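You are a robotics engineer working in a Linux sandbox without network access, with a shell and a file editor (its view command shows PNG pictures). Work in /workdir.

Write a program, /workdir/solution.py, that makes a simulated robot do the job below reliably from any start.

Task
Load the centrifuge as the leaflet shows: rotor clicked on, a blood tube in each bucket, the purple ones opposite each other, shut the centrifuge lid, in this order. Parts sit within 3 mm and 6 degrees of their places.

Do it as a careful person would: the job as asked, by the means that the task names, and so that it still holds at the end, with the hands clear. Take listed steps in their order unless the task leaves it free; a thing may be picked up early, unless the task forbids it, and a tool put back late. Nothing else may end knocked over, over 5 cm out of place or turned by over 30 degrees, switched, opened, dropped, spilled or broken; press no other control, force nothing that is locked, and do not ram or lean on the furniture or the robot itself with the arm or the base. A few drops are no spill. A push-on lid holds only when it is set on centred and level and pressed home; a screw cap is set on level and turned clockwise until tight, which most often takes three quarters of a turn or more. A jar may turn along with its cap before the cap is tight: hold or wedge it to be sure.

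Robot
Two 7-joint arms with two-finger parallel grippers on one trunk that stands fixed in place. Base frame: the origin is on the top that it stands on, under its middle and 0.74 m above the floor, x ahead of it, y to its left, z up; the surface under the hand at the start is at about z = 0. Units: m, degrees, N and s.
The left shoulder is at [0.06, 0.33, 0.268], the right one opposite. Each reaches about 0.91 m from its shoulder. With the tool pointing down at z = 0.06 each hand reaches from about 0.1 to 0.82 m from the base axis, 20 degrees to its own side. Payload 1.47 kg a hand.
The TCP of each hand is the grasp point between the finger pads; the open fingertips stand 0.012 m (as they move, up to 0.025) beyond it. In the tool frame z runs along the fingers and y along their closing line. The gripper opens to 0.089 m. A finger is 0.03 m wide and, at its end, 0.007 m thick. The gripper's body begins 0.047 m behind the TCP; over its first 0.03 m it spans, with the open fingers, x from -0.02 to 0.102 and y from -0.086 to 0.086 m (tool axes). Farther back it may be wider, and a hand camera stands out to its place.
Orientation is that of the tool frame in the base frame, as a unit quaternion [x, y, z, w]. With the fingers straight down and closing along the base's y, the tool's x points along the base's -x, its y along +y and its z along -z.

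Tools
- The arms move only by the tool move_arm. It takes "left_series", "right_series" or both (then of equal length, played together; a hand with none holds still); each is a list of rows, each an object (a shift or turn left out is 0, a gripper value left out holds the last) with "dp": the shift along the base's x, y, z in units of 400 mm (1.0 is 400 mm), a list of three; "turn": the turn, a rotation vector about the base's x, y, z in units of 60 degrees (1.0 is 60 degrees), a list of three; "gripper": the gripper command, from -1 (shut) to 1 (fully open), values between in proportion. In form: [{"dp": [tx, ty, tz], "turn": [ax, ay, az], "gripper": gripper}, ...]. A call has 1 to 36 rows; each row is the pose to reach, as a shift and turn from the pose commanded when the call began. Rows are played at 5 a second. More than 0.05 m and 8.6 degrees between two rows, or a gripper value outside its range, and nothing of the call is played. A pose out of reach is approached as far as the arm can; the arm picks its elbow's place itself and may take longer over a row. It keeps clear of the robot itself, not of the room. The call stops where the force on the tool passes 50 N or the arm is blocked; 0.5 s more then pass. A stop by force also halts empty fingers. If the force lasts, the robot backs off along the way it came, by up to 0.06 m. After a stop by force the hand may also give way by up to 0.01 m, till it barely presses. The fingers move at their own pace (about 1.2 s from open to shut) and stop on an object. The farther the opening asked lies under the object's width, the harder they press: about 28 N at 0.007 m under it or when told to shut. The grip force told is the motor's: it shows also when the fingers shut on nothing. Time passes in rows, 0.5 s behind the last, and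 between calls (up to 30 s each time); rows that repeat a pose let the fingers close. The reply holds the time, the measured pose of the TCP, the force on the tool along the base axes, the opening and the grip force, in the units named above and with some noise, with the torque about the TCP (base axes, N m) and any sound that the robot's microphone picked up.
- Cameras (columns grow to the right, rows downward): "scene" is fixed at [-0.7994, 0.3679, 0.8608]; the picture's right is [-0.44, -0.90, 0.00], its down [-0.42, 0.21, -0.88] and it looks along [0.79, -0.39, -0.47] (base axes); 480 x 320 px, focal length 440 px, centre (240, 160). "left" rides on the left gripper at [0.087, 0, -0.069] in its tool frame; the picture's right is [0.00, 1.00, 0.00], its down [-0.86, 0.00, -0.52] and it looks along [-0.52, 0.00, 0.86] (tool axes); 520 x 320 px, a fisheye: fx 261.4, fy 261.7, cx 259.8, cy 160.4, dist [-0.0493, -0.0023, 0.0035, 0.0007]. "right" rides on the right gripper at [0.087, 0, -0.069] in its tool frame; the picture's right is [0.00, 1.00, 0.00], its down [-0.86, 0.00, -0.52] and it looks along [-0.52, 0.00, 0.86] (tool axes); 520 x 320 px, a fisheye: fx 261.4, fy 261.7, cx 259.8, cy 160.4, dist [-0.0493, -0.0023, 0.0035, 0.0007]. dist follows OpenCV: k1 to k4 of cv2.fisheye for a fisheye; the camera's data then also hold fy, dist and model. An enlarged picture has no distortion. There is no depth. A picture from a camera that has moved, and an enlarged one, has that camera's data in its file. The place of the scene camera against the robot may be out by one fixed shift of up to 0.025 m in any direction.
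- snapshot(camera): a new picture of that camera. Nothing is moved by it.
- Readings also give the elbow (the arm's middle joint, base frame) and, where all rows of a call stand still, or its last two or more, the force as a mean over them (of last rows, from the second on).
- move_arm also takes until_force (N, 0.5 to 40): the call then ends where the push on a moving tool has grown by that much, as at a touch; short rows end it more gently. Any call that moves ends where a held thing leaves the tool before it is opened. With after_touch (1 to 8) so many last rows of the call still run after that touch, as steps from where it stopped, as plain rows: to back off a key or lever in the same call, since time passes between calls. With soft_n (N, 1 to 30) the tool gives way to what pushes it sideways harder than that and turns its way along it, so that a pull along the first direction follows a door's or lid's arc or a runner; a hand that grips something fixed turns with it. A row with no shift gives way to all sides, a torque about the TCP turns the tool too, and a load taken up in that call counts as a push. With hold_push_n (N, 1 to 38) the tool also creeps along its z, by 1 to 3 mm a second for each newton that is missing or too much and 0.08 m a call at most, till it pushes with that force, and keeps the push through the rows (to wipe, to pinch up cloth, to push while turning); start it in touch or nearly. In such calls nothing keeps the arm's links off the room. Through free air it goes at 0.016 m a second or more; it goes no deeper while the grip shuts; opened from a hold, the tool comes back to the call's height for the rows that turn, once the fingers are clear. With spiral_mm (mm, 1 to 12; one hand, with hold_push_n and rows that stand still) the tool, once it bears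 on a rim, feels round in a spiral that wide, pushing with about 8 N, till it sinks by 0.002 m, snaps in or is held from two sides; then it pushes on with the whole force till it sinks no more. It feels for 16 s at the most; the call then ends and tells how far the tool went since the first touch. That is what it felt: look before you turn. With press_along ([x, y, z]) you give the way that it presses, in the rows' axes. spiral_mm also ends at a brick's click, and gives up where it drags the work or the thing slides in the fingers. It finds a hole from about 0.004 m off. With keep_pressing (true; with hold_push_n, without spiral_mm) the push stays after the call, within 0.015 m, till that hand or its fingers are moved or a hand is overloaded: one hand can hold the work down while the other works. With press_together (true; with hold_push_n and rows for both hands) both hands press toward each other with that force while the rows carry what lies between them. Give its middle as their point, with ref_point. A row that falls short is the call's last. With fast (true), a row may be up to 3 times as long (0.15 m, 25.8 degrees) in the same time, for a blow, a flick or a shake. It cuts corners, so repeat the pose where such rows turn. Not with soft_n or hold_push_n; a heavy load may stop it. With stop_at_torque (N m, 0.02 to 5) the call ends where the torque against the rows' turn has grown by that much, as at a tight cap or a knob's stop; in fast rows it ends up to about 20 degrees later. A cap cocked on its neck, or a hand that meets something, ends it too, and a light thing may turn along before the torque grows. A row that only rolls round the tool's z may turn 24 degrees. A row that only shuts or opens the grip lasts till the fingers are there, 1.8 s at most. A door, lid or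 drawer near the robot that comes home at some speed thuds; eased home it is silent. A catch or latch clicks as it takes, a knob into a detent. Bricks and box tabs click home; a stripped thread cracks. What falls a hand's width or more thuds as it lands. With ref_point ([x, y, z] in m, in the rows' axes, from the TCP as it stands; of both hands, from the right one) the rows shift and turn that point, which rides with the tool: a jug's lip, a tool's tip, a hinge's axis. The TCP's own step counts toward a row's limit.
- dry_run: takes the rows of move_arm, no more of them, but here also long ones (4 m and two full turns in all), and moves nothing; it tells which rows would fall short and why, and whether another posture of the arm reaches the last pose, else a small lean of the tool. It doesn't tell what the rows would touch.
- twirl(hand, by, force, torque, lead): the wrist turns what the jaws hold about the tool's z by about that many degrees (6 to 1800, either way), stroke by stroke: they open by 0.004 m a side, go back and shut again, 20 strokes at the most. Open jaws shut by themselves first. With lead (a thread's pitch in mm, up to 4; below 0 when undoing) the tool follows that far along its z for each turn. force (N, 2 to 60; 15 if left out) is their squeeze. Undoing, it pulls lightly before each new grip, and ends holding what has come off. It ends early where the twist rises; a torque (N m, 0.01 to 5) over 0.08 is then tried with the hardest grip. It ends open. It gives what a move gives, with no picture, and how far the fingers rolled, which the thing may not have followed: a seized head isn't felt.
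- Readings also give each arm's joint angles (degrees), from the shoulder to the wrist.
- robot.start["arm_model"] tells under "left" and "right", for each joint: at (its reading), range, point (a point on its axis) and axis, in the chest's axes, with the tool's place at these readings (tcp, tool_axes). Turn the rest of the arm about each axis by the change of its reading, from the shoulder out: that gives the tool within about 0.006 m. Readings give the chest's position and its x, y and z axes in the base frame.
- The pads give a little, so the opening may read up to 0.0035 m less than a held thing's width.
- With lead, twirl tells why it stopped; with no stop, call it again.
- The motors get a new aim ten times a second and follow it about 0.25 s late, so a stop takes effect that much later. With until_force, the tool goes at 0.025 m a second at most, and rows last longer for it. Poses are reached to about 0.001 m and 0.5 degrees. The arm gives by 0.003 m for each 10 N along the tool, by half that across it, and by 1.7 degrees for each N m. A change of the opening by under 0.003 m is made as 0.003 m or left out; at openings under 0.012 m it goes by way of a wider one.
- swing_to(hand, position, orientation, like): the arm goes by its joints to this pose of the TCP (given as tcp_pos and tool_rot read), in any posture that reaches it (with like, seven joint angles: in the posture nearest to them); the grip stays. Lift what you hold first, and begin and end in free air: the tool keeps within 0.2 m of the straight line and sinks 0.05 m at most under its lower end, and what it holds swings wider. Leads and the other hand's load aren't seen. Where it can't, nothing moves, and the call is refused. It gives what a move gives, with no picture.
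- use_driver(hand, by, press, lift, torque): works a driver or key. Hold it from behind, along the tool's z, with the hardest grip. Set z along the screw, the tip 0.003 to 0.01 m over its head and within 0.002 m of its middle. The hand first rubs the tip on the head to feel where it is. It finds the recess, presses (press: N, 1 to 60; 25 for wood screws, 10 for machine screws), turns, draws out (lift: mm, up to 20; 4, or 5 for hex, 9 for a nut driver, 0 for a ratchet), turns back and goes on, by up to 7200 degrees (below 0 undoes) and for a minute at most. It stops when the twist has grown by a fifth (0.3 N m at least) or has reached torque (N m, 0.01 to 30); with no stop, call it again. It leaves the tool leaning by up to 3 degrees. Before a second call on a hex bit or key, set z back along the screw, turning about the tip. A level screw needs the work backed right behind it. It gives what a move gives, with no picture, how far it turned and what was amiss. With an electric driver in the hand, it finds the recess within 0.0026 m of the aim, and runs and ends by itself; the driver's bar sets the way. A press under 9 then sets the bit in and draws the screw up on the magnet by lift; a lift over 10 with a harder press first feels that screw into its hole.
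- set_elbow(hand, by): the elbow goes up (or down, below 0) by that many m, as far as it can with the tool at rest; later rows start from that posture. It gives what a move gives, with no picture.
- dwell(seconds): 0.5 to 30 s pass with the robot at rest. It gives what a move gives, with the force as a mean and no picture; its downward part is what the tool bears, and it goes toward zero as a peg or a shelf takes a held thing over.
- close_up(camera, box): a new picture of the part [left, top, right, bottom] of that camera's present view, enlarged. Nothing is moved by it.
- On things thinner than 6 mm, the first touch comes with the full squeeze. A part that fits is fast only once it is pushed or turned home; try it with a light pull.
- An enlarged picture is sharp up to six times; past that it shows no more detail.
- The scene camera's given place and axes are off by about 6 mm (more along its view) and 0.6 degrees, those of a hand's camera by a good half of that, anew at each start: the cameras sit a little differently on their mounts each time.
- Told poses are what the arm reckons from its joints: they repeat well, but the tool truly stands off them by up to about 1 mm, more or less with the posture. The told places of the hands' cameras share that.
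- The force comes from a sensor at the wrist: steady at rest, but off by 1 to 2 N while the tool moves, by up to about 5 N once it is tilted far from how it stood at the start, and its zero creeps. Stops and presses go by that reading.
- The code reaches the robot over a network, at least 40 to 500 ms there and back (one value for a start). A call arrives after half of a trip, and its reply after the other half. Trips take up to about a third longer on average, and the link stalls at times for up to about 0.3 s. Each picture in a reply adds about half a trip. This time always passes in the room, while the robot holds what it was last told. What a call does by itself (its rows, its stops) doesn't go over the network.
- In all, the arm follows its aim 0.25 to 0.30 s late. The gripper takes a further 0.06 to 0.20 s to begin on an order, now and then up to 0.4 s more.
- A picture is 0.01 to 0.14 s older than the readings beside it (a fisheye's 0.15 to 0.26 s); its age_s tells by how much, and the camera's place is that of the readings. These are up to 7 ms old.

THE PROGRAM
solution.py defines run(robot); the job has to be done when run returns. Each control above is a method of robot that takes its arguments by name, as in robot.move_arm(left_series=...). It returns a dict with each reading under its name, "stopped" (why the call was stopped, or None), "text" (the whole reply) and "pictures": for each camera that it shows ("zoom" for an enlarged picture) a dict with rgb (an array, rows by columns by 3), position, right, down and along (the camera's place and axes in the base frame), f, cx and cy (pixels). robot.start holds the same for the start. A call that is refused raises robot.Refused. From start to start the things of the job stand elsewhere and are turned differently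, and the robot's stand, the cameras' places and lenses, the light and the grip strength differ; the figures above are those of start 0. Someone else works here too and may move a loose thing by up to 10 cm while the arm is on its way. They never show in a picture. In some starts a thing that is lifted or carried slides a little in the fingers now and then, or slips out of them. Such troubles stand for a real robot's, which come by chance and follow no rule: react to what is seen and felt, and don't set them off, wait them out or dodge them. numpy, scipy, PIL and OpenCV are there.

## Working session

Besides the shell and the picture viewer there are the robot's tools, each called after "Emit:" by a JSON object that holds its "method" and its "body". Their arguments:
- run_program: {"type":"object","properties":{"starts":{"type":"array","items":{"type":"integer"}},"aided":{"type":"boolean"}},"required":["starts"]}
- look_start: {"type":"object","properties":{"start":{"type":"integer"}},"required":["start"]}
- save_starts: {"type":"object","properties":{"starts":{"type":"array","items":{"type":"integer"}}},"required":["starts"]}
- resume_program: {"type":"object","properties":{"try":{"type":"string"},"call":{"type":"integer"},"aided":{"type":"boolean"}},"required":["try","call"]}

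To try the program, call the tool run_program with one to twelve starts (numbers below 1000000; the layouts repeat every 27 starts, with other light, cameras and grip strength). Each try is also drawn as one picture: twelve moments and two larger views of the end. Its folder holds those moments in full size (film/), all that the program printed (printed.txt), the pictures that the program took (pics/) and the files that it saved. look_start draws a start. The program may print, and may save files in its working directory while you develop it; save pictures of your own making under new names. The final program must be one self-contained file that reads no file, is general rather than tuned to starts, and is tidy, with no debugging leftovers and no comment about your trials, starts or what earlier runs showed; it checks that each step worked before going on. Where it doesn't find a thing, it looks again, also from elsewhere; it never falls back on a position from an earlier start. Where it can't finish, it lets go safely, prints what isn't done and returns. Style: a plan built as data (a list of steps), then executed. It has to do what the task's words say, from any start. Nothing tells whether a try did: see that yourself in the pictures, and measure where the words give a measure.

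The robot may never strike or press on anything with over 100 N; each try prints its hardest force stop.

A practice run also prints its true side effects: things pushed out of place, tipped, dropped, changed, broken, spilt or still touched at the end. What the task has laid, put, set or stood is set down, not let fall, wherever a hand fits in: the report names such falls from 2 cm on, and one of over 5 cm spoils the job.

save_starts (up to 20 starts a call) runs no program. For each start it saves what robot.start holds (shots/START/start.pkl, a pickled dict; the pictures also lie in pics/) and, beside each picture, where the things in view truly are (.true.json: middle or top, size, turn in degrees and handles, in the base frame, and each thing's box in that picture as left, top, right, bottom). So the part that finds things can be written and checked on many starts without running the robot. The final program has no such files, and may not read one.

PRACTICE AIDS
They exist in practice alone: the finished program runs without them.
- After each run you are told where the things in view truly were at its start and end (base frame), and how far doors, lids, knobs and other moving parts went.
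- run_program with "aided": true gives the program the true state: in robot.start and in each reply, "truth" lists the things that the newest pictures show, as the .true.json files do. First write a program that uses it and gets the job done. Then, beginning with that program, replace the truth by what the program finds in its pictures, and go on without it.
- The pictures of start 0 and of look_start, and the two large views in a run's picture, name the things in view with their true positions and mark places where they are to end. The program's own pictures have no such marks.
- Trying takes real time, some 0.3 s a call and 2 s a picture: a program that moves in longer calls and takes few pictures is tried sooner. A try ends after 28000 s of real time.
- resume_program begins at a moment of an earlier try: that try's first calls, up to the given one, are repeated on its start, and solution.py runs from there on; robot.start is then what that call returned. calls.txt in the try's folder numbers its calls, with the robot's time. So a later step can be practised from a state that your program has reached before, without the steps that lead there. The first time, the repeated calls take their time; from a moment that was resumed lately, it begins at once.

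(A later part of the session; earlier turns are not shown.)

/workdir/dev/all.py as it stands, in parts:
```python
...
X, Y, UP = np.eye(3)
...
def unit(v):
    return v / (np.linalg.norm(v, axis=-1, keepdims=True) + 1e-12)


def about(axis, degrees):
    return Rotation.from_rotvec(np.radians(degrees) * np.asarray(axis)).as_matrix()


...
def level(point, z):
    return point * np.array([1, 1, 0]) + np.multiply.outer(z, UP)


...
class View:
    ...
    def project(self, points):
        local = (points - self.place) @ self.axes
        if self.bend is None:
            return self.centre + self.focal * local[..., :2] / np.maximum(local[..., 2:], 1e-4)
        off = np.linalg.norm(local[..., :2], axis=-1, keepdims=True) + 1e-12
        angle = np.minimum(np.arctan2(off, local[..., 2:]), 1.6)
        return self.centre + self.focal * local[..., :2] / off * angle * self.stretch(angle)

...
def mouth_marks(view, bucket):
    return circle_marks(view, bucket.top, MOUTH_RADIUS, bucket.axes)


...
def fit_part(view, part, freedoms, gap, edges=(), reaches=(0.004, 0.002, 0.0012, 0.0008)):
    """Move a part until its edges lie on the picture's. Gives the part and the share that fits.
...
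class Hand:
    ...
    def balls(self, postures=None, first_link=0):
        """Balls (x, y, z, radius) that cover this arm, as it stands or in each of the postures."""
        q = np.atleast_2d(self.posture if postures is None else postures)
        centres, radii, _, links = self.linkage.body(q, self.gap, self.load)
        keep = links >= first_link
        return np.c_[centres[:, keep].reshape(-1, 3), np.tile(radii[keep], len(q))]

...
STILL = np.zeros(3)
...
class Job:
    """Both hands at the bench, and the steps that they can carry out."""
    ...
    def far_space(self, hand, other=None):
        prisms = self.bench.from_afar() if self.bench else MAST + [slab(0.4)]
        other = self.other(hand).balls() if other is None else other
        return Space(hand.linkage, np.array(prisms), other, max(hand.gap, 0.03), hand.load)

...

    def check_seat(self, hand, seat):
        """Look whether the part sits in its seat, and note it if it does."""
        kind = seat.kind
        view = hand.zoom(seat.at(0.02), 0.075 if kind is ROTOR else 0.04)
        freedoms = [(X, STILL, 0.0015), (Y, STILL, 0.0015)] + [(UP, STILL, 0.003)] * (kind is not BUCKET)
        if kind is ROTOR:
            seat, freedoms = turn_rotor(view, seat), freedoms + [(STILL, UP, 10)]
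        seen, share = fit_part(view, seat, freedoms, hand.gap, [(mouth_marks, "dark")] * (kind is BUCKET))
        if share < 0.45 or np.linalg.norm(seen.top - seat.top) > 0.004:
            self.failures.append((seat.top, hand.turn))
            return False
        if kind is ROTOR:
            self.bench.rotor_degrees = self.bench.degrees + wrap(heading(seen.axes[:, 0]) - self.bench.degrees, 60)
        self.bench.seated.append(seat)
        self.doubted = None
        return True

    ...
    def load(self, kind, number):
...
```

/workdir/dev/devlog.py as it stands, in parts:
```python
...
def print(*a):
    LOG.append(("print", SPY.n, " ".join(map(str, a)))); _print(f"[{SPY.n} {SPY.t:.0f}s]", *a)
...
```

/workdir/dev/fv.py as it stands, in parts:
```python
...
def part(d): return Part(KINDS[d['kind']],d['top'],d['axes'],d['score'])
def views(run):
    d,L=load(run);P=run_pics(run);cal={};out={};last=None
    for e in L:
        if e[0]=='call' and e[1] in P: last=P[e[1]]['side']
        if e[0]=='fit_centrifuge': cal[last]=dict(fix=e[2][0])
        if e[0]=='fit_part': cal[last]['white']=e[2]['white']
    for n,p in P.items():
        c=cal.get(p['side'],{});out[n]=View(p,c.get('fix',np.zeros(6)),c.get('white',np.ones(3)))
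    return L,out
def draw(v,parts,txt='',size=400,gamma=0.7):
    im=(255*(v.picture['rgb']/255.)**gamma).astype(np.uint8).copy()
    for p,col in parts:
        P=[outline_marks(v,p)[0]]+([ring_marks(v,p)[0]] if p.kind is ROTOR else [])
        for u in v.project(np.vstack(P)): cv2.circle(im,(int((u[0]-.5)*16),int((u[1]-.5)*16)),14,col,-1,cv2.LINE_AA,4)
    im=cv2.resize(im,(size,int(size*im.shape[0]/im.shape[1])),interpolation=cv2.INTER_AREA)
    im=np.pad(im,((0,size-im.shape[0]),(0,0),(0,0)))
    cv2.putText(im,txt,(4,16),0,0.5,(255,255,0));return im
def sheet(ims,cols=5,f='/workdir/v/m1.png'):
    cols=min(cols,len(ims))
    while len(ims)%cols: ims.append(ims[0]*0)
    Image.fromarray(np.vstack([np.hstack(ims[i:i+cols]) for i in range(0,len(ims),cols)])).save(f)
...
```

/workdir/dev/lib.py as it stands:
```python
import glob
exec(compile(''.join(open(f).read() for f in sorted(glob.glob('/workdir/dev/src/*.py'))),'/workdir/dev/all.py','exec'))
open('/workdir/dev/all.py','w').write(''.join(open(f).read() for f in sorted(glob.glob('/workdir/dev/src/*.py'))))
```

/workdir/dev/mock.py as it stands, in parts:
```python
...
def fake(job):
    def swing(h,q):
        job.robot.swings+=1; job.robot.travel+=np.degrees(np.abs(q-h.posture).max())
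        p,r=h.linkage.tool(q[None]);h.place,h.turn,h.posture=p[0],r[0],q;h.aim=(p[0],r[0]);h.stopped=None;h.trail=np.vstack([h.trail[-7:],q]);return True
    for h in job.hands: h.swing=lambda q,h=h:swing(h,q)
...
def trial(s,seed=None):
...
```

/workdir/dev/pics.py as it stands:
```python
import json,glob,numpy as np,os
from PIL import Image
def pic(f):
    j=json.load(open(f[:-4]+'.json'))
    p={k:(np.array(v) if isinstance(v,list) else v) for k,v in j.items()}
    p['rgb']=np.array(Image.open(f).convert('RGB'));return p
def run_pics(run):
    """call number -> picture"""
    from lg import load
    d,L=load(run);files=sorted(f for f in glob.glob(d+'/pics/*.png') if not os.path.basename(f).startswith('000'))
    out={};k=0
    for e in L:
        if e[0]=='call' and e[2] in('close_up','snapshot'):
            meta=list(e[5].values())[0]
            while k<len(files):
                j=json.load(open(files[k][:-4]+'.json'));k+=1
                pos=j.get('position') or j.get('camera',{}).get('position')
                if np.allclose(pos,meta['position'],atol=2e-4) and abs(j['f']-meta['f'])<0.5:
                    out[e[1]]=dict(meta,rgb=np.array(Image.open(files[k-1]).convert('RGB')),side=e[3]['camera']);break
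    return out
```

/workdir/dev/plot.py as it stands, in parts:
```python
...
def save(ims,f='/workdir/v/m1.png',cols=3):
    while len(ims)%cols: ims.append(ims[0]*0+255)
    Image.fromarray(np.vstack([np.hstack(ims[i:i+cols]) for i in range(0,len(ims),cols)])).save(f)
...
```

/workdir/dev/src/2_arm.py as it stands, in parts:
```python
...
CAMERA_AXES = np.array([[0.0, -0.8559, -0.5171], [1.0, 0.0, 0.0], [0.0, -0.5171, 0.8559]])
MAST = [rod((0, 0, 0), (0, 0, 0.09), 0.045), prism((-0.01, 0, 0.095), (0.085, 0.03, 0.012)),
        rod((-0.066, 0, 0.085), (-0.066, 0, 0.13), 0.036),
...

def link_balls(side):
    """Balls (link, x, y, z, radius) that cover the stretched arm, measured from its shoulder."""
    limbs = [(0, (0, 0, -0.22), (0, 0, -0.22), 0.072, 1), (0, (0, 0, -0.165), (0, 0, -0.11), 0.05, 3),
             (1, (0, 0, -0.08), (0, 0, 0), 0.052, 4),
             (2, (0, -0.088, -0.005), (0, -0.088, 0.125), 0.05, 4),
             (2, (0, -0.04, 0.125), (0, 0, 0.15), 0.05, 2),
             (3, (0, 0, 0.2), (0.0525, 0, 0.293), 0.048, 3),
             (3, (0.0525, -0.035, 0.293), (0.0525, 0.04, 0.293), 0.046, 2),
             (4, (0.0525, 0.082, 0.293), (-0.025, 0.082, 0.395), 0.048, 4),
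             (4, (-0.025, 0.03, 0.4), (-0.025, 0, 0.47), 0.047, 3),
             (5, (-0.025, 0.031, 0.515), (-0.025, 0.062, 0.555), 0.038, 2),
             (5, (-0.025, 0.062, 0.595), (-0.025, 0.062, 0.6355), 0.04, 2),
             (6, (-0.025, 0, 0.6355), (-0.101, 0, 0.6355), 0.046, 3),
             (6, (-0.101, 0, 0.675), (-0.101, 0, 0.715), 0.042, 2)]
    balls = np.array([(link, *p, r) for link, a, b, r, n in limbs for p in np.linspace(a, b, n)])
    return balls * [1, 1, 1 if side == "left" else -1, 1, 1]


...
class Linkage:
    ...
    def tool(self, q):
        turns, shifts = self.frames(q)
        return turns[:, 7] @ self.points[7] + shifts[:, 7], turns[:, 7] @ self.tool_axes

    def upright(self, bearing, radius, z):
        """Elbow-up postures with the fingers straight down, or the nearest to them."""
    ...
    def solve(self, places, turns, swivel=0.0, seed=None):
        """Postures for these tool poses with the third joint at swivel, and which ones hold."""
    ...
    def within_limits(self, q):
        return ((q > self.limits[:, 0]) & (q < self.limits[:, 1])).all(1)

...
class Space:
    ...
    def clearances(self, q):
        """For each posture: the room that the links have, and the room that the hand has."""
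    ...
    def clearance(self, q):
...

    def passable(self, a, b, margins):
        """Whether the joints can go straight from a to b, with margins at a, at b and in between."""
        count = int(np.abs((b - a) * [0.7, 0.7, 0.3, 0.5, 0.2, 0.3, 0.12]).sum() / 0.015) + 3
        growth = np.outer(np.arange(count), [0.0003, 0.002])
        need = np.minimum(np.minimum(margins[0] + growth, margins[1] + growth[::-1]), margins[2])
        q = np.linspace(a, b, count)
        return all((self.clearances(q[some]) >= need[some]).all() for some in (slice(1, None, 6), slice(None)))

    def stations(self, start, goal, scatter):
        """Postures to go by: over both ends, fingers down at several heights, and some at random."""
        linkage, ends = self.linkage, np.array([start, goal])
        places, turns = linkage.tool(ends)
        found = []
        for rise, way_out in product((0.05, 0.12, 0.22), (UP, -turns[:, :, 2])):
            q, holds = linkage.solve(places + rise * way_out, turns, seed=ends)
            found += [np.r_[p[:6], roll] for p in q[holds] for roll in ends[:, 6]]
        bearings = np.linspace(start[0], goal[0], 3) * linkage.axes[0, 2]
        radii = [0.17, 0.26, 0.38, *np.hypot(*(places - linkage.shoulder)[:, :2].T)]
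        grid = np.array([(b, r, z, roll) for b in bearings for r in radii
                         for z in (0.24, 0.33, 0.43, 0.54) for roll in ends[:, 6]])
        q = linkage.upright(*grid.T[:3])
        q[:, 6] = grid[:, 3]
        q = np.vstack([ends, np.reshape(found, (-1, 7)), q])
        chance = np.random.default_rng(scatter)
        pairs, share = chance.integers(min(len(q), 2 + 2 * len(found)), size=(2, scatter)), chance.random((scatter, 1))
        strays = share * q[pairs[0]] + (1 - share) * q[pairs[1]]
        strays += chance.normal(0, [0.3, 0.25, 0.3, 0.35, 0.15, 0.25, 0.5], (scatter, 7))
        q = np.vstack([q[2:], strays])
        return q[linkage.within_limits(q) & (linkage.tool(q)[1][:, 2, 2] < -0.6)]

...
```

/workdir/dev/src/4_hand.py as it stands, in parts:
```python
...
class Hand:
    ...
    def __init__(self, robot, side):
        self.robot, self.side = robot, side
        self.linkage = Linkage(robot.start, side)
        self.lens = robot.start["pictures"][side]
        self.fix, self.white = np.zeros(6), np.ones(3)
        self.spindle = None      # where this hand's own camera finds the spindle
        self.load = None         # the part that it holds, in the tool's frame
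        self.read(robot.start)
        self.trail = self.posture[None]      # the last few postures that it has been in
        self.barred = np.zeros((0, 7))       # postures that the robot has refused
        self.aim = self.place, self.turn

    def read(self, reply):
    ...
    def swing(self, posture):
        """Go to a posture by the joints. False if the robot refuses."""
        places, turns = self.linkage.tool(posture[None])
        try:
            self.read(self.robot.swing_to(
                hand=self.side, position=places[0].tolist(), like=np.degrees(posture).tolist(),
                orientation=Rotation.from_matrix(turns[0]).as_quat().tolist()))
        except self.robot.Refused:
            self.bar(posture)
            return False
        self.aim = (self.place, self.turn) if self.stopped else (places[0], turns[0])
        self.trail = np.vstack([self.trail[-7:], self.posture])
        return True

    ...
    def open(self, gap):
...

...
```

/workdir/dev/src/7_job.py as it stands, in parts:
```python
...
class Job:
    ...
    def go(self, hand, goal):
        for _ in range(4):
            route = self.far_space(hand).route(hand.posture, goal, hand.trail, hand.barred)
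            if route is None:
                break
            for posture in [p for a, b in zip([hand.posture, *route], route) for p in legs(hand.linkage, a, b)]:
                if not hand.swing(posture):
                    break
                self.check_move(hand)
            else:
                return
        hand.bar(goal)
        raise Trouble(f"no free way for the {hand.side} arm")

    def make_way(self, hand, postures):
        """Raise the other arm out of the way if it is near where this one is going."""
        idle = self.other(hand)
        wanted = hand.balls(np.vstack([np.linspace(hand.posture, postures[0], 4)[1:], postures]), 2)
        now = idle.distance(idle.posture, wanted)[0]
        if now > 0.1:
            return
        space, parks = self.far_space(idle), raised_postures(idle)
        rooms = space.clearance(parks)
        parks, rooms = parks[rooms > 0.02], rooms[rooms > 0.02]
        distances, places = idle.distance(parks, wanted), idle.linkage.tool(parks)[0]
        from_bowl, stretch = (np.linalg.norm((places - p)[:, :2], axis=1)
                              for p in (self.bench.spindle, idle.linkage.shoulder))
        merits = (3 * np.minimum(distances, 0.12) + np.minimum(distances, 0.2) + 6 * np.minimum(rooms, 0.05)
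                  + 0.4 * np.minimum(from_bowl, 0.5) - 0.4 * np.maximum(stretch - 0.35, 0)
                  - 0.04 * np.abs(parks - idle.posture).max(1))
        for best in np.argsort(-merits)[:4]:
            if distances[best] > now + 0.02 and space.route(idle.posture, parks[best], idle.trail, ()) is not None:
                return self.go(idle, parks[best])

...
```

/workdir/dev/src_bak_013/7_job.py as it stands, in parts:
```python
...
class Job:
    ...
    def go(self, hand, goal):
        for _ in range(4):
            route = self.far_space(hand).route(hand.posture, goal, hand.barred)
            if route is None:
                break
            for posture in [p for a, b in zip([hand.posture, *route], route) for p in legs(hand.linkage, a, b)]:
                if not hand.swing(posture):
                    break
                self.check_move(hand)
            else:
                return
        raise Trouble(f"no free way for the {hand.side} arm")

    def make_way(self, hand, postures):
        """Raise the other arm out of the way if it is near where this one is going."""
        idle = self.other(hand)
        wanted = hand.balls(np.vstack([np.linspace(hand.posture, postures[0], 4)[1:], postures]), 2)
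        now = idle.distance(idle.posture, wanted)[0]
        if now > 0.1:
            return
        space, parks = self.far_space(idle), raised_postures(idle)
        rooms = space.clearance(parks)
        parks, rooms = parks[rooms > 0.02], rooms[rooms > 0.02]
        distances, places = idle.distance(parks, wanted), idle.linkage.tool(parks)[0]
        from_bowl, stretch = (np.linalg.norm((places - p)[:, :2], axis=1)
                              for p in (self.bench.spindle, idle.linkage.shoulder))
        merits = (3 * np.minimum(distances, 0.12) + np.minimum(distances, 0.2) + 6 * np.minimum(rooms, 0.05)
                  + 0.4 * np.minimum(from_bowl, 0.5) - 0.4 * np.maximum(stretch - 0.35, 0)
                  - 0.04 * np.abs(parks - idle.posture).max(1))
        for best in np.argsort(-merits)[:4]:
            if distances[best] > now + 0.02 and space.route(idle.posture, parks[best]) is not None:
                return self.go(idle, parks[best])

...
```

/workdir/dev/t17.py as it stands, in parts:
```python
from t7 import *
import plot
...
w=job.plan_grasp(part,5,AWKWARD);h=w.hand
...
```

```bash
cd /workdir/dev; python3 - <<'E'
p='src/2_arm.py';s=open(p).read()
a=s.index('    def stations(self')
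s=s[:a]+'''    def stations(self, start, goal):
        """Postures to go by: back from both ends, and with the fingers down at several heights."""
        linkage, ends = self.linkage, np.array([start, goal])
        places, turns = linkage.tool(ends)
        found = []
        for rise, way_out in product((0.05, 0.12, 0.22), (UP, -turns[:, :, 2])):
            q, holds = linkage.solve(places + rise * way_out, turns, seed=ends)
            found += [np.r_[p[:6], roll] for p in q[holds] for roll in ends[:, 6]]
        bearings = np.linspace(start[0], goal[0], 3) * linkage.axes[0, 2]
        radii = [0.17, 0.26, 0.38, *np.hypot(*(places - linkage.shoulder)[:, :2].T)]
        grid = np.array(list(product(bearings, radii, (0.24, 0.33, 0.43, 0.54), ends[:, 6])))
        q = linkage.upright(*grid.T[:3])
        q[:, 6] = grid[:, 3]
        q = np.vstack([np.reshape(found, (-1, 7)), q])
        return q[linkage.within_limits(q)]

    def wander(self, start, goal, margin):
        """The postures of a crooked way, found by growing a tree of short steps from each end."""
        linkage, chance = self.linkage, np.random.default_rng(0)
        trees, parents = [start[None], goal[None]], [[0], [0]]
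        least = np.minimum(self.clearances(np.array([start, goal])) - 0.002, margin)

        def branch(side, node):
            return [trees[side][node]] + (branch(side, parents[side][node]) if node else [])

        for side in np.arange(400) % 2:
            nodes, others = trees[side], trees[1 - side]
            targets = np.vstack([chance.choice(nodes, 30), chance.choice(others, 10)])
            targets += chance.normal(0, 0.4, targets.shape) / JOINT_WEIGHTS
            roots = cdist(targets * JOINT_WEIGHTS, nodes * JOINT_WEIGHTS).argmin(1)
            steps = 0.15 * unit((targets - nodes[roots]) * JOINT_WEIGHTS) / JOINT_WEIGHTS
            rooms = np.min([self.clearances(nodes[roots] + share * steps) for share in (0.33, 0.67, 1.0)], 0)
            tips = nodes[roots] + steps
            free = (rooms > np.where(roots[:, None] > 0, margin, least[side])).all(1)
            free &= linkage.within_limits(tips) & (linkage.tool(tips)[1][:, 2, 2] < -0.4)
            trees[side] = np.vstack([nodes, tips[free]])
            parents[side] += list(roots[free])
            if free.any():
                gaps = cdist(tips[free] * JOINT_WEIGHTS, others * JOINT_WEIGHTS)
                new, other = np.unravel_index(gaps.argmin(), gaps.shape)
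                if self.passable(tips[free][new], others[other], (margin, margin, margin)):
                    return np.array(branch(side, len(nodes) + new)[:-1] + branch(1 - side, other))
        return np.zeros((0, 7))

    def shortest(self, nodes, margin, barred):
        """The postures of a short free way from the first node to the second, or None."""
        margins = np.minimum(self.clearances(nodes) - 0.004, margin)
        cost = cdist(nodes * JOINT_WEIGHTS, nodes * JOINT_WEIGHTS) + 0.3
        came, checks = {0: None}, 0
        queue = sorted((cost[0, j] + (j != 1) * cost[j, 1], cost[0, j], 0, j) for j in range(1, len(nodes)))
        while queue and checks < 900 and 1 not in came:
            _, so_far, i, j = heapq.heappop(queue)
            if j in came:
                continue
            checks += 1
            line = np.linspace(nodes[i], nodes[j], 25)
            if any(np.linalg.norm((line - b) * JOINT_WEIGHTS, axis=1).min() < 0.1 for b in barred):
                continue
            if self.passable(nodes[i], nodes[j], (margins[i], margins[j], margin)):
                came[j] = i
                for k in set(range(1, len(nodes))) - set(came):
                    total = so_far + cost[j, k]
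                    heapq.heappush(queue, (total + 1.5 * (k != 1) * cost[k, 1], total, j, k))
        if 1 not in came:
            return None
        way = [1]
        while came[way[-1]]:
            way.append(came[way[-1]])
        return nodes[way[::-1]]

    def route(self, start, goal, barred=()):
        """A free way to goal that keeps off the barred postures: roomy if there is one, else None."""
        stations = self.stations(start, goal)
        for margin, crooked in ((0.035, False), (0.025, False), (0.025, True), (0.012, True)):
            nodes = self.wander(start, goal, margin + 0.002) if crooked else stations[self.clearance(stations) > margin]
            way = self.shortest(np.vstack([start, goal, nodes]), margin, barred)
            if way is not None:
                return way
        return None


'''
s=s.replace("MAST = [","JOINT_WEIGHTS = np.array([1, 1.3, 0.7, 1, 0.5, 0.6, 0.35])\nMAST = [")
open(p,'w').write(s)
p='src/7_job.py';s=open(p).read()
s=s.replace("goal, hand.trail, hand.barred)","goal, hand.barred)").replace(", idle.trail, ())",")")
open(p,'w').write(s)
p='src/4_hand.py';s=open(p).read()
s=s.replace('''        self.read(robot.start)
        self.trail = self.posture[None]      # the last few postures that it has been in
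        self.barred = np.zeros((0, 7))       # postures that the robot has refused
''','''        self.barred = np.zeros((0, 7))       # postures that the robot has refused
        self.read(robot.start)
''').replace("        self.trail = np.vstack([self.trail[-7:], self.posture])\n","")
open(p,'w').write(s)
s=open('mock.py').read().replace("h.trail=np.vstack([h.trail[-7:],q]);","");open('mock.py','w').write(s)
E
cat >> t17.py <<'E'
start=np.radians([57,-31,-9,74,-7,136,-136])
for m in (0.027,0.014):
    t=time.time();n=sp.wander(start,w.postures[0],m);print(m,len(n),time.time()-t)
t=time.time();r=sp.route(start,w.postures[0]);print(time.time()-t,np.degrees(r).round(),sp.clearances(r).round(3),h.linkage.tool(r)[0].round(3))
E
OMP_NUM_THREADS=1 python3 t17.py | tail -32
```

```text
12.568321253606737 -45 105.00000000000001 [[0.158 0.453 0.135]
 [0.158 0.453 0.105]
 [0.167 0.419 0.07 ]
 [0.167 0.419 0.12 ]
 [0.158 0.453 0.155]
 [0.158 0.453 0.18 ]] [[  58.   26. -138.  156.   28.   91.    4.]
 [  60.   19. -138.  158.   27.   83.    6.]
 [  66.   17. -138.  165.   32.   75.    6.]
 [  63.   31. -138.  162.   33.   91.    3.]
 [  57.   30. -138.  154.   28.   97.    3.]
 [  55.   34. -138.  152.   28.  103.    2.]] [  57.  -31.   -9.   74.   -7.  136. -136.]
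clear [0.02  0.017] worst 0.017 prism 13 link 7 at [0.12  0.569 0.126]
clear [ 0.02  -0.013] worst -0.013 prism 13 link 7 at [0.12  0.569 0.096]
clear [ 0.026 -0.048] worst -0.048 prism 13 link 7 at [0.129 0.535 0.061]
clear [0.042 0.002] worst 0.002 prism 13 link 7 at [0.129 0.535 0.111]
clear [0.02 0.02] worst 0.020 prism 5 link 6 at [0.113 0.621 0.33 ]
clear [0.02  0.016] worst 0.016 prism 11 link 7 at [0.186 0.44  0.176]
2.1071496317141225
0.027 29 0.2479248046875
0.014 34 0.3138463497161865
1.1446471214294434 [[  70.   43. -108.  106.  -18.  105.   22.]
 [  57.   33. -130.  143.  -11.  112.  -19.]
 [  58.   26. -138.  156.   28.   91.    4.]] [[0.045 0.081]
 [0.04  0.052]
 [0.02  0.017]] [[0.308 0.538 0.417]
 [0.035 0.463 0.269]
 [0.158 0.453 0.135]]
```

```bash
cd /workdir/dev; (OMP_NUM_THREADS=1 python3 mock.py 0 1 2 3 4 5 6 7 8 9 10 11 12 > /tmp/m1.txt 2>&1 &  OMP_NUM_THREADS=1 python3 mock.py 13 14 15 16 17 18 19 20 21 22 23 24 25 26 > /tmp/m2.txt 2>&1; wait); cat /tmp/m1.txt /tmp/m2.txt | sed 's/ | [LR][0-9./-]* [LR][0-9./-]* [LR][0-9./-]* [LR][0-9./-]* [LR][0-9./-]* [LR][0-9./-]* | lid/ | lid/'
```

```text
0 R12 L12 R1.8 | L3.6 R2.9 R3.2/-8 R1.2 R2.6/8 R2.8/-8 | lid r 0.7 0 0 swings 75 3174 cpu 13
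1 L0 R12 L3.4/18 | L3.8/-18 L4.0/-18 R4.1/-8 R0.7 R5.6/-20 <yaw -68 roll 0 off [ 0.003 -0.006] lift 0.050 q [ 86.  21.   0. 124.  27.  19. 129.] room [0.057 0.015]> L12.4/-45 <yaw 105 roll 0 off [0. 0.] lift 0.050 q [  66.   17. -138.  165.   32.   75.    6.] room [0.02  0.033]> | lid l 3.1 -40 0 swings 85 3606 cpu 36
2 R12 L12 R1.8 | L3.9 R3.2 L5.0 L1.8 L0.9 L2.7/8 | lid r 0.9 0 0 swings 83 3685 cpu 16
3 R12 L12 R1.8 | L3.7 R2.7 R3.7/8 R2.3 R1.2 R2.4 | lid r 0.6 0 0 swings 71 2955 cpu 17
4 R12 L12 R2.3 | L7.0/-18 R2.5 R5.5/-18 R2.1 L2.8 L9.0/-6 <yaw 0 roll 0 off [0.007 0.   ] lift 0.050 q [78. 42.  0. 82.  7. 58. 74.] room [0.04  0.014]> | lid r 0.6 0 0 swings 79 4134 cpu 23
5 R12 L12 R1.8 | L3.7 R2.6 R3.0/-8 R2.1 L5.0/-18 L2.4 | lid r 0.7 0 0 swings 75 3537 cpu 16
6 R12 L12 R2.0 | R5.9/-30 R6.9/-18 R1.6 R2.1 L2.5 L3.1/8 | lid r 0.7 0 0 swings 68 3087 cpu 17
7 R12 L12 R1.8 | L5.0/-8 R2.6 L4.5 L1.9 L4.4/-18 L3.5/-8 | lid r 1.0 0 0 swings 77 3782 cpu 17
8 R12 L12 R1.8 | L3.7 R2.7 R3.0/8 R2.6/-8 R1.0 L4.5/8 | lid r 0.5 0 0 swings 75 3409 cpu 15
9 R12 L12 R1.8 | L5.7/-8 R2.5 L4.3 L4.2/-8 L0.8 L3.3/8 | lid r 0.7 0 0 swings 79 3696 cpu 15
10 R12 L0 R1.4 | R2.2/-8 R1.9 R2.0 R3.2 R0.8 R3.8/-8 | lid r 0.7 -20 0 swings 70 2482 cpu 12
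11 L0 R12 L3.9/-8 | L2.0/-18 L4.0/-18 R3.9/-8 R1.0 R0.6 R4.0/18 | lid l 3.0 -40 0 swings 67 2767 cpu 16
12 L0 R12 L3.4/18 | L6.4/-30 L4.1/-18 R4.1/-8 R1.0 R0.7 R3.6/8 | lid l 3.1 -40 0 swings 73 3293 cpu 19
13 R12 L12 R1.7 | R4.1/-18 R3.6 R1.6 R1.5 R0.7 R3.9/-18 | lid r 0.8 0 0 swings 64 2910 cpu 11
14 R12 L12 R1.8 | R3.6/-18 L6.2 R2.9 L2.7 L1.6/-8 L2.3 | lid r 0.9 0 0 swings 80 3764 cpu 19
15 R12 L12 R2.0 | R5.6/-30 L6.1 R2.7 R3.4/8 R0.9 L10.8/-20 <yaw 98 roll 0 off [-0.001  0.007] lift 0.050 q [  91.   21.    0.  126.  -12.   14. -161.] room [0.046 0.007]> | lid r 0.5 0 0 swings 73 3486 cpu 19
16 R12 L12 R1.8 | L3.7 R2.7 R2.9/8 R1.9 L3.2/-8 L7.5/-12 <yaw -8 roll 0 off [ 0.007 -0.001] lift 0.050 q [77. 45.  0. 76. 13. 63. 63.] room [0.04  0.009]> | lid r 0.7 0 0 swings 70 3499 cpu 20
17 R12 L12 R1.8 | L6.1/-8 R2.7 R3.4/-8 R1.7 R2.8/-18 R3.8 | lid r 0.7 0 0 swings 72 3390 cpu 16
18 R12 L12 R1.8 | R4.2/-18 L6.0/-8 R2.9 R1.3 L2.0 L6.0/-6 <yaw -15 roll 0 off [0. 0.] lift 0.050 q [78. 42.  0. 82.  6. 59. 60.] room [0.033 0.013]> | lid r 0.6 0 0 swings 75 3559 cpu 27
19 R12 L12 R1.8 | L3.6 R2.7 L4.5 L1.9 L4.5/-30 L2.7 | lid r 0.9 0 0 swings 80 3661 cpu 17
20 R12 L12 R1.8 | L2.6 R2.6 R3.9/-8 R4.4/-8 R0.9 R5.1/-18 | lid r 0.8 0 0 swings 68 3048 cpu 12
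21 L12 R12 R1.3/8 | L3.3/-8 L2.2 L1.7 L0.7 L5.4/-18 R11.2/-12 <yaw -38 roll -15 off [ 0.006 -0.004] lift 0.050 q [ 83.  25.   0. 118.   8.  18. 115.] room [0.048 0.009]> | lid l 2.6 0 -15 swings 82 3363 cpu 28
22 R12 L0 R2.1/-8 | R3.7/-18 R2.7 R2.9 R0.8 R0.8 R2.0 | lid r 0.7 -20 0 swings 66 2156 cpu 9
23 R12 L12 R1.8 | L8.4/-18 R2.6 R1.1 R1.8/8 L2.3 L7.2/-12 <yaw 68 roll 0 off [0.003 0.006] lift 0.050 q [ 80.  30.   0. 107.  12.  34. 138.] room [0.047 0.01 ]> | lid r 0.7 0 0 swings 81 3694 cpu 28
24 R12 L12 R1.8 | R1.7/8 R2.4 R1.0 R1.2 L6.1/-30 L2.6 | lid r 0.6 0 0 swings 72 3247 cpu 16
25 R12 L12 R2.0 | L3.7 R2.7 R4.3/8 R4.3/-18 R0.9 R2.1 | lid r 0.7 0 0 swings 72 3097 cpu 12
26 L0 R12 L3.8/-18 | L5.4/-30 !!no free way for the left arm L4.4/-18 R4.2/-8 R1.0 R0.7 R3.5/18 | lid l 3.0 -40 0 swings 71 3158 cpu 29
```

```bash
cd /workdir/dev; cat > t18.py <<'E'
from fv import *
ims=[]
for run in ('12','13:38','13:48','13:31'):
    L,V=views(run);last=None
    for e in L:
        if e[0]=='enter': last=e[2]
        if e[0]=='fit_part' and last=='check_seat' and e[2]['guess']['kind']=='rotor': c=e[2]['seen']['top']
        if e[0]=='fit_part' and last=='check_seat' and e[2]['guess']['kind']=='bucket':
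            v=V[e[1]];g=part(e[2]['guess']);F=[(X,STILL,0.0015),(Y,STILL,0.0015)]
            s,sh=fit_part(v,g,F,e[2]['gap'],[(mouth_marks,'dark')])
            g2=replace(g,top=level(c+about(UP,60)@(g.top-c),g.top[2]))
            s2,sh2=fit_part(v,g2,F,e[2]['gap'],[(mouth_marks,'dark')])
            print(run,e[1],round(sh,2),((s.top-g.top)*1000).round(1),'| next',round(sh2,2),((s2.top-g2.top)*1000).round(1))
            im=draw(v,[],f'{run} {e[1]} {sh:.2f}',size=520,gamma=0.6)
            for u in v.project(mouth_marks(v,s)[0])[::2]: cv2.circle(im,tuple(np.round(u).astype(int)),2,(0,255,0),-1)
            ims.append(cv2.resize(im,(300,300),interpolation=cv2.INTER_AREA))
sheet(ims[:15])
E
OMP_NUM_THREADS=1 python3 t18.py
```

```text
12 68 0.83 [-0.3 -0.2  0. ] | next 0.0 [0. 0. 0.]
12 87 0.79 [-0. -0.  0.] | next 0.0 [0. 0. 0.]
12 103 0.88 [ 0.2 -0.4  0. ] | next 0.0 [0. 0. 0.]
12 119 0.79 [ 0.3 -0.1  0. ] | next 0.0 [0. 0. 0.]
12 136 0.83 [-0.5  0.4  0. ] | next 0.0 [0. 0. 0.]
12 152 0.85 [0.5 0.1 0. ] | next 0.0 [0. 0. 0.]
13:38 69 0.92 [-0.5 -0.6  0. ] | next 0.0 [0. 0. 0.]
13:38 85 0.85 [0.4 0.6 0. ] | next 0.0 [0. 0. 0.]
13:38 107 0.71 [ 0.6 -0.1  0. ] | next 0.27 [ 1.  -2.1  0. ]
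13:38 124 0.81 [-0.7  0.5  0. ] | next 0.0 [0. 0. 0.]
13:31 63 0.96 [-0.2  0.1  0. ] | next 0.27 [-1.6  3.4  0. ]
```

```bash
cd /workdir/dev; cat > t19.py <<'E'
import mock,sys,plot
from mock import *
old=Job.go
def go(self,hand,goal):
    try: return old(self,hand,goal)
    except Trouble:
        sp=self.far_space(hand);print('FAIL',hand.side,hand.load is not None,np.degrees(hand.posture).round(),plot.why(sp,hand.posture),'\n',np.degrees(goal).round(),plot.why(sp,goal),np.degrees(self.other(hand).posture).round())
        plot.save([plot.top(self,[hand.balls(goal)],S=450,C=(0.1,0.2))],cols=1)
        raise
Job.go=go
trial(int(sys.argv[1]))
E
OMP_NUM_THREADS=1 python3 t19.py 26
```

```text
FAIL left True [150. -33.   0. 154.   8.  88.  13.] clear [0.018 0.018] worst 0.018 prism 13 link 7 at [-0.095  0.281  0.123] 
 [ -7.  -7.   0. 123.   4.  93.   7.] clear [0.051 0.01 ] worst 0.010 prism 14 link 7 at [0.355 0.349 0.175] [101. -36.  42.  70.   0. 124. 135.]
26 L0 R12 L3.8/-18 | L5.4/-30 !!no free way for the left arm L4.4/-18 R4.2/-8 R1.0 R0.7 R3.5/18 | R1.9/18 R1.7/18 R0.8/8 R0.7 R0.6 R1.3/8 | lid l 3.0 -40 0 swings 71 3158 cpu 28
```

View /workdir/v/m1.png

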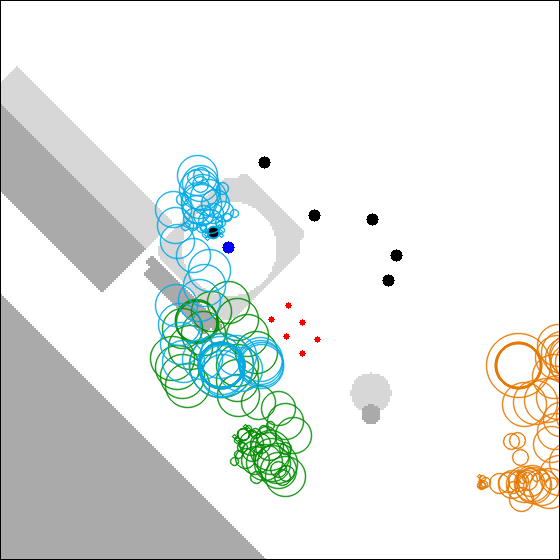

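```bash
cd /workdir/dev; python3 - <<'E'
s=open('t19.py').read()
s=s.replace("        raise\n","        import pickle;pickle.dump((sp,hand.posture,goal),open('/tmp/fail.pkl','wb'));sys.exit()\n")
open('t19.py','w').write(s)
E
OMP_NUM_THREADS=1 python3 t19.py 26 >/dev/null; cat > t20.py <<'E'
from mock import *
import pickle,plot
sp,a,b=pickle.load(open('/tmp/fail.pkl','rb'))
st=sp.stations(a,b);print(len(st),(sp.clearance(st)>0.025).sum())
for m in (0.027,0.014):
    t=time.time();n=sp.wander(a,b,m);print(m,len(n),time.time()-t)
    if len(n):
        N=np.vstack([a,b,n]);M=np.minimum(sp.clearances(N)-0.004,m-0.002)
        print([i for i in range(len(N)) if sp.passable(N[0],N[i],(M[0],M[i],m-.002))],[i for i in range(len(N)) if sp.passable(N[1],N[i],(M[1],M[i],m-.002))])
        print(np.degrees(n[::4]).round())
for q in np.linspace(a,b,9): print(plot.why(sp,q))
E
OMP_NUM_THREADS=1 python3 t20.py
```

```text
144 80
0.027 0 3.27447509765625
0.014 20 0.213792085647583
[0, 2, 3, 4, 5, 6, 7, 8] [1, 21]
[[117. -32. -17. 160. -27. 109.  19.]
 [139. -29. -11. 153. -21.  98.  30.]
 [ 76. -21. -14. 144.  -6. 102.   1.]
 [ 49. -16.  -8. 135.   8.  95.   5.]
 [ 17. -11.  -4. 128.   7.  94.   4.]]
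clear [0.018 0.018] worst 0.018 prism 13 link 7 at [-0.095  0.281  0.123]
clear [0.031 0.028] worst 0.028 prism 13 link 7 at [-0.078  0.218  0.133]
clear [-0.018 -0.007] worst -0.018 prism 3 link 6 at [-0.054  0.032  0.412]
clear [0.049 0.04 ] worst 0.040 prism 3 link 7 at [-0.001  0.027  0.344]
clear [0.05  0.051] worst 0.051 prism 13 link 7 at [0.106 0.107 0.157]
clear [0.05  0.057] worst 0.057 prism 13 link 7 at [0.191 0.124 0.163]
clear [0.05  0.036] worst 0.036 prism 8 link 7 at [0.269 0.172 0.168]
clear [0.051 0.007] worst 0.007 prism 14 link 7 at [0.327 0.25  0.172]
clear [0.051 0.01 ] worst 0.010 prism 14 link 7 at [0.355 0.349 0.175]
```

```bash
cd /workdir/dev; python3 - <<'E'
p='src/2_arm.py';s=open(p).read()
a=s.index('    def passable(self');b=s.index('    def stations(self')
s=s[:a]+'''    def passable(self, a, b, margin, barred):
        """Whether the joints can go straight from a to b. The margin may be less toward tight ends."""
        count = int(np.abs((b - a) * [0.7, 0.7, 0.3, 0.5, 0.2, 0.3, 0.12]).sum() / 0.015) + 3
        q = np.linspace(a, b, count)
        if (joint_distances(q, barred) < 0.1).any():
            return False
        growth, ends = np.outer(np.arange(count), [0.0003, 0.002]), self.clearances(q[[0, -1]]) - 0.004
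        need = np.minimum(np.minimum(ends[0] + growth, ends[1] + growth[::-1]), margin)
        return all((self.clearances(q[some]) >= need[some]).all() for some in (slice(1, None, 6), slice(None)))

'''+s[b:]
a=s.index('    def wander(self')
s=s[:a]+'''    def by_stations(self, start, goal, margin, barred):
        """The postures of the shortest free way over the stations, or None."""
        stations = self.stations(start, goal)
        nodes = np.vstack([start, goal, stations[self.clearance(stations) > margin + 0.004]])
        cost = joint_distances(nodes, nodes) + 0.3
        queue = sorted((cost[0, j] + (j != 1) * cost[j, 1], cost[0, j], 0, j) for j in range(1, len(nodes)))
        ways, checks = {0: []}, 0
        while queue and checks < 400 and 1 not in ways:
            _, so_far, i, j = heapq.heappop(queue)
            checks += j not in ways
            if j not in ways and self.passable(nodes[i], nodes[j], margin, barred):
                ways[j] = ways[i] + [nodes[j]]
                for k in set(range(len(nodes))) - set(ways):
                    total = so_far + cost[j, k]
                    heapq.heappush(queue, (total + 1.5 * (k != 1) * cost[k, 1], total, j, k))
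        return ways.get(1)

    def by_wandering(self, start, goal, margin, barred):
        """The postures of a crooked way, found by growing a tree of short steps from each end, or None."""
        linkage, chance = self.linkage, np.random.default_rng(0)
        trees, parents = [start[None], goal[None]], [[0], [0]]
        at_ends = self.clearances(np.array([start, goal])) - 0.003

        def branch(side, node):
            return (branch(side, parents[side][node]) if node else []) + [trees[side][node]]

        for side in np.arange(400) % 2:
            nodes, others = trees[side], trees[1 - side]
            targets = np.vstack([chance.choice(nodes, 30), chance.choice(others, 10)])
            targets += chance.normal(0, 0.4, targets.shape) / JOINT_WEIGHTS
            roots = joint_distances(targets, nodes).argmin(1)
            steps = 0.15 * unit((targets - nodes[roots]) * JOINT_WEIGHTS) / JOINT_WEIGHTS
            tips = nodes[roots] + steps
            free = linkage.within_limits(tips) & (linkage.tool(tips)[1][:, 2, 2] < -0.4)
            free &= (joint_distances(tips, barred) > 0.1).all(1)
            for q in (tips, tips - steps / 3, tips - steps / 1.5):
                need = np.minimum(at_ends[side] + joint_distances(q, nodes[:1]) * [0.015, 0.06], margin + 0.004)
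                free &= (self.clearances(q) > need).all(1)
            trees[side] = np.vstack([nodes, tips[free]])
            parents[side] += list(roots[free])
            if free.any():
                gaps = joint_distances(tips[free], others)
                new, old = np.unravel_index(gaps.argmin(), gaps.shape)
                if self.passable(tips[free][new], others[old], margin, barred):
                    way = branch(side, len(nodes) + new) + branch(1 - side, old)[::-1]
                    return self.straightened(way[::-1] if side else way, margin, barred)
        return None

    def straightened(self, way, margin, barred):
        """The postures of a way after its first, without those that can be passed by."""
        if len(way) == 1:
            return []
        reach = next((k for k in range(len(way) - 1, 1, -1) if self.passable(way[0], way[k], margin, barred)), 1)
        return [way[reach]] + self.straightened(way[reach:], margin, barred)

    def route(self, start, goal, barred):
        """A free way to goal that keeps off the barred postures, as roomy as can be found, or None."""
        tries = ((self.by_stations, 0.035), (self.by_stations, 0.025),
                 (self.by_wandering, 0.025), (self.by_wandering, 0.012))
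        return next(filter(None, (find(start, goal, margin, barred) for find, margin in tries)), None)


'''
s=s.replace('''def link_balls(side):''','''def joint_distances(some, others):
    return cdist(some * JOINT_WEIGHTS, others * JOINT_WEIGHTS)


def link_balls(side):''')
open(p,'w').write(s)
p='src/7_job.py';s=open(p).read()
s=s.replace("space.route(idle.posture, parks[best]) is not None","space.route(idle.posture, parks[best], idle.barred)")
open(p,'w').write(s)
E
(OMP_NUM_THREADS=1 python3 mock.py 1 11 12 4 > /tmp/m1.txt 2>&1 &  OMP_NUM_THREADS=1 python3 mock.py 26 21 10 0 > /tmp/m2.txt 2>&1; wait); cat /tmp/m1.txt /tmp/m2.txt
```

```text
1 L0 R12 L3.4/18 | L3.8/-18 L4.0/-18 R4.1/-8 R0.7 R5.6/-20 <yaw -68 roll 0 off [ 0.003 -0.006] lift 0.050 q [ 86.  21.   0. 124.  27.  19. 129.] room [0.057 0.015]> L12.4/-45 <yaw 105 roll 0 off [0. 0.] lift 0.050 q [  66.   17. -138.  165.   32.   75.    6.] room [0.02  0.033]> | R4.4/18 R1.7/18 R1.3/8 R0.5 R0.9 R1.4/8 | lid l 3.1 -40 0 swings 88 3760 cpu 36
11 L0 R12 L3.9/-8 | L2.0/-18 L4.0/-18 R3.9/-8 R1.0 R0.6 R4.0/18 | R1.9/18 R1.7/18 R0.8/8 R0.6 R0.3 R1.4/8 | lid l 3.0 -40 0 swings 67 2732 cpu 19
12 L0 R12 L3.4/18 | L6.4/-30 L4.1/-18 R4.1/-8 R1.0 R0.7 R3.6/8 | R1.9/18 R1.8/18 R0.8/8 R0.7 R0.3 R1.6/-8 | lid l 3.1 -40 0 swings 73 3293 cpu 20
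4 R12 L12 R2.3 | L7.0/-18 R2.5 R5.5/-18 R2.1 L2.8 L9.0/-6 <yaw 0 roll 0 off [0.007 0.   ] lift 0.050 q [78. 42.  0. 82.  7. 58. 74.] room [0.04  0.014]> | R2.1 R0.5 R0.6 R0.2 R0.3 R0.3 | lid r 0.6 0 0 swings 79 4134 cpu 25
26 L0 R12 L3.8/-18 | L5.4/-30 L4.0/-18 R4.2/-8 R1.0 R0.7 R3.5/18 | R1.9/18 R1.7/18 R0.8/8 R0.7 R0.6 R1.3/8 | lid l 3.0 -40 0 swings 74 3127 cpu 23
21 L12 R12 R1.3/8 | L3.3/-8 L2.2 L1.7 L0.7 L5.4/-18 R11.2/-12 <yaw -38 roll -15 off [ 0.006 -0.004] lift 0.050 q [ 83.  25.   0. 118.   8.  18. 115.] room [0.048 0.009]> | L2.1 L0.7 L0.2 L0.2 L0.4 L0.4 | lid l 2.6 0 -15 swings 82 3356 cpu 30
10 R12 L0 R1.4 | R2.2/-8 R1.9 R2.0 R3.2 R0.8 R3.8/-8 | R1.0 R0.3 R0.3 R0.2 R0.2 R0.2 | lid r 0.7 -20 0 swings 70 2498 cpu 12
0 R12 L12 R1.8 | L3.6 R2.9 R3.2/-8 R1.2 R2.6/8 R2.8/-8 | R1.0 R0.8 R0.4 R0.2 R0.2 R0.2 | lid r 0.7 0 0 swings 74 3174 cpu 17
```

```bash
cd /workdir; ls; ls dev dev/src; wc -l dev/src/*; cat dev/build.sh; cat dev/devlog.py
```

```text
dev
pics
runs
shots
solution.py
start0
v
dev:
all.py
am.py
build.sh
devlog.py
e1.py
e2.py
e3.py
e4.py
e5.py
fv.py
k0.py
lg.py
lib.py
mock.py
mont.py
ov.py
p1.py
pics.py
plot.py
src
src_bak_013
sum.py
t1.py
t10.py
t11.py
t12.py
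t13.py
t14.py
t15.py
t16.py
t17.py
t18.py
t19.py
t2.py
t20.py
t3.py
t4.py
t5.py
t6.py
t7.py
t8.py
t9.py
vis.py
xlib.py

dev/src:
1_base.py
2_arm.py
3_see.py
4_hand.py
5_bench.py
6_ways.py
7_job.py
  157 dev/src/1_base.py
  279 dev/src/2_arm.py
  385 dev/src/3_see.py
  110 dev/src/4_hand.py
  115 dev/src/5_bench.py
  189 dev/src/6_ways.py
  551 dev/src/7_job.py
 1786 total
#!/bin/bash
cd /workdir; cat dev/src/*.py > solution.py; [ "$1" = final ] || cat dev/devlog.py $2 >> solution.py; python3 -m py_compile solution.py && wc -l solution.py; rm -rf __pycache__


# ================================================================ development only
import pickle, time, traceback
LOG = []
class Spy:
    def __init__(s, robot):
        s.r = robot; s.start = robot.start; s.Refused = robot.Refused; s.n = 0; s.t = 0; s.truth = robot.start.get("truth")
    def __getattr__(s, name):
        def call(**kw):
            s.n += 1
            try: r = getattr(s.r, name)(**kw)
            except s.r.Refused as e:
                LOG.append(("refused", s.n, name, kw, str(e))); raise
            s.t = r.get("t", s.t); s.truth = r.get("truth", s.truth)
            LOG.append(("call", s.n, name, kw, {k: v for k, v in r.items() if k != "pictures"}, {k: {a: b for a, b in p.items() if a != "rgb"} for k, p in r["pictures"].items()}))
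            return r
        return call
def _wrap(name, describe):
    old = globals()[name]
    def new(*a, **k):
        r = old(*a, **k); LOG.append((name, SPY.n, describe(a, k, r))); return r
    globals()[name] = new
def _p(p): return dict(kind=p.kind.name, top=p.top.copy(), axes=p.axes.copy(), score=p.score)
_wrap("fit_part", lambda a, k, r: dict(guess=_p(a[1]), seen=_p(r[0]), share=r[1], free=len(a[2]), gap=a[3], tool=(a[0].tool_place, a[0].tool_turn), white=a[0].white))
_wrap("fit_centrifuge", lambda a, k, r: r)
def _method(name):
    old = getattr(Job, name)
    def new(self, *a, **k):
        LOG.append(("enter", SPY.n, name, [x.side if isinstance(x, Hand) else x.name if isinstance(x, Kind) else x if isinstance(x, int) else None for x in a]))
        r = old(self, *a, **k)
        if name == "survey": LOG.append(("waiting", SPY.n, [_p(p) for p in self.bench.waiting]))
        if name == "choose": LOG.append(("chosen", SPY.n, _p(r[0]), r[1].hand.side, r[1].cost, r[1].turns[0]))
        return r
    setattr(Job, name, new)
for _n in "survey search choose examine grasp insert examine_load click_on check_seat shut_lid make_way set_down".split():
    if hasattr(Job, _n): _method(_n)
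_run, _print = run, print
def print(*a):
    LOG.append(("print", SPY.n, " ".join(map(str, a)))); _print(f"[{SPY.n} {SPY.t:.0f}s]", *a)
def run(robot):
    global SPY
    SPY = Spy(robot); t = time.time()
    try: _run(SPY)
    except Exception: print(traceback.format_exc()[-1500:])
    finally:
        pickle.dump(LOG, open("log.pkl", "wb")); print(f"real {time.time()-t:.0f}s cpu {time.process_time():.0f}s")
```

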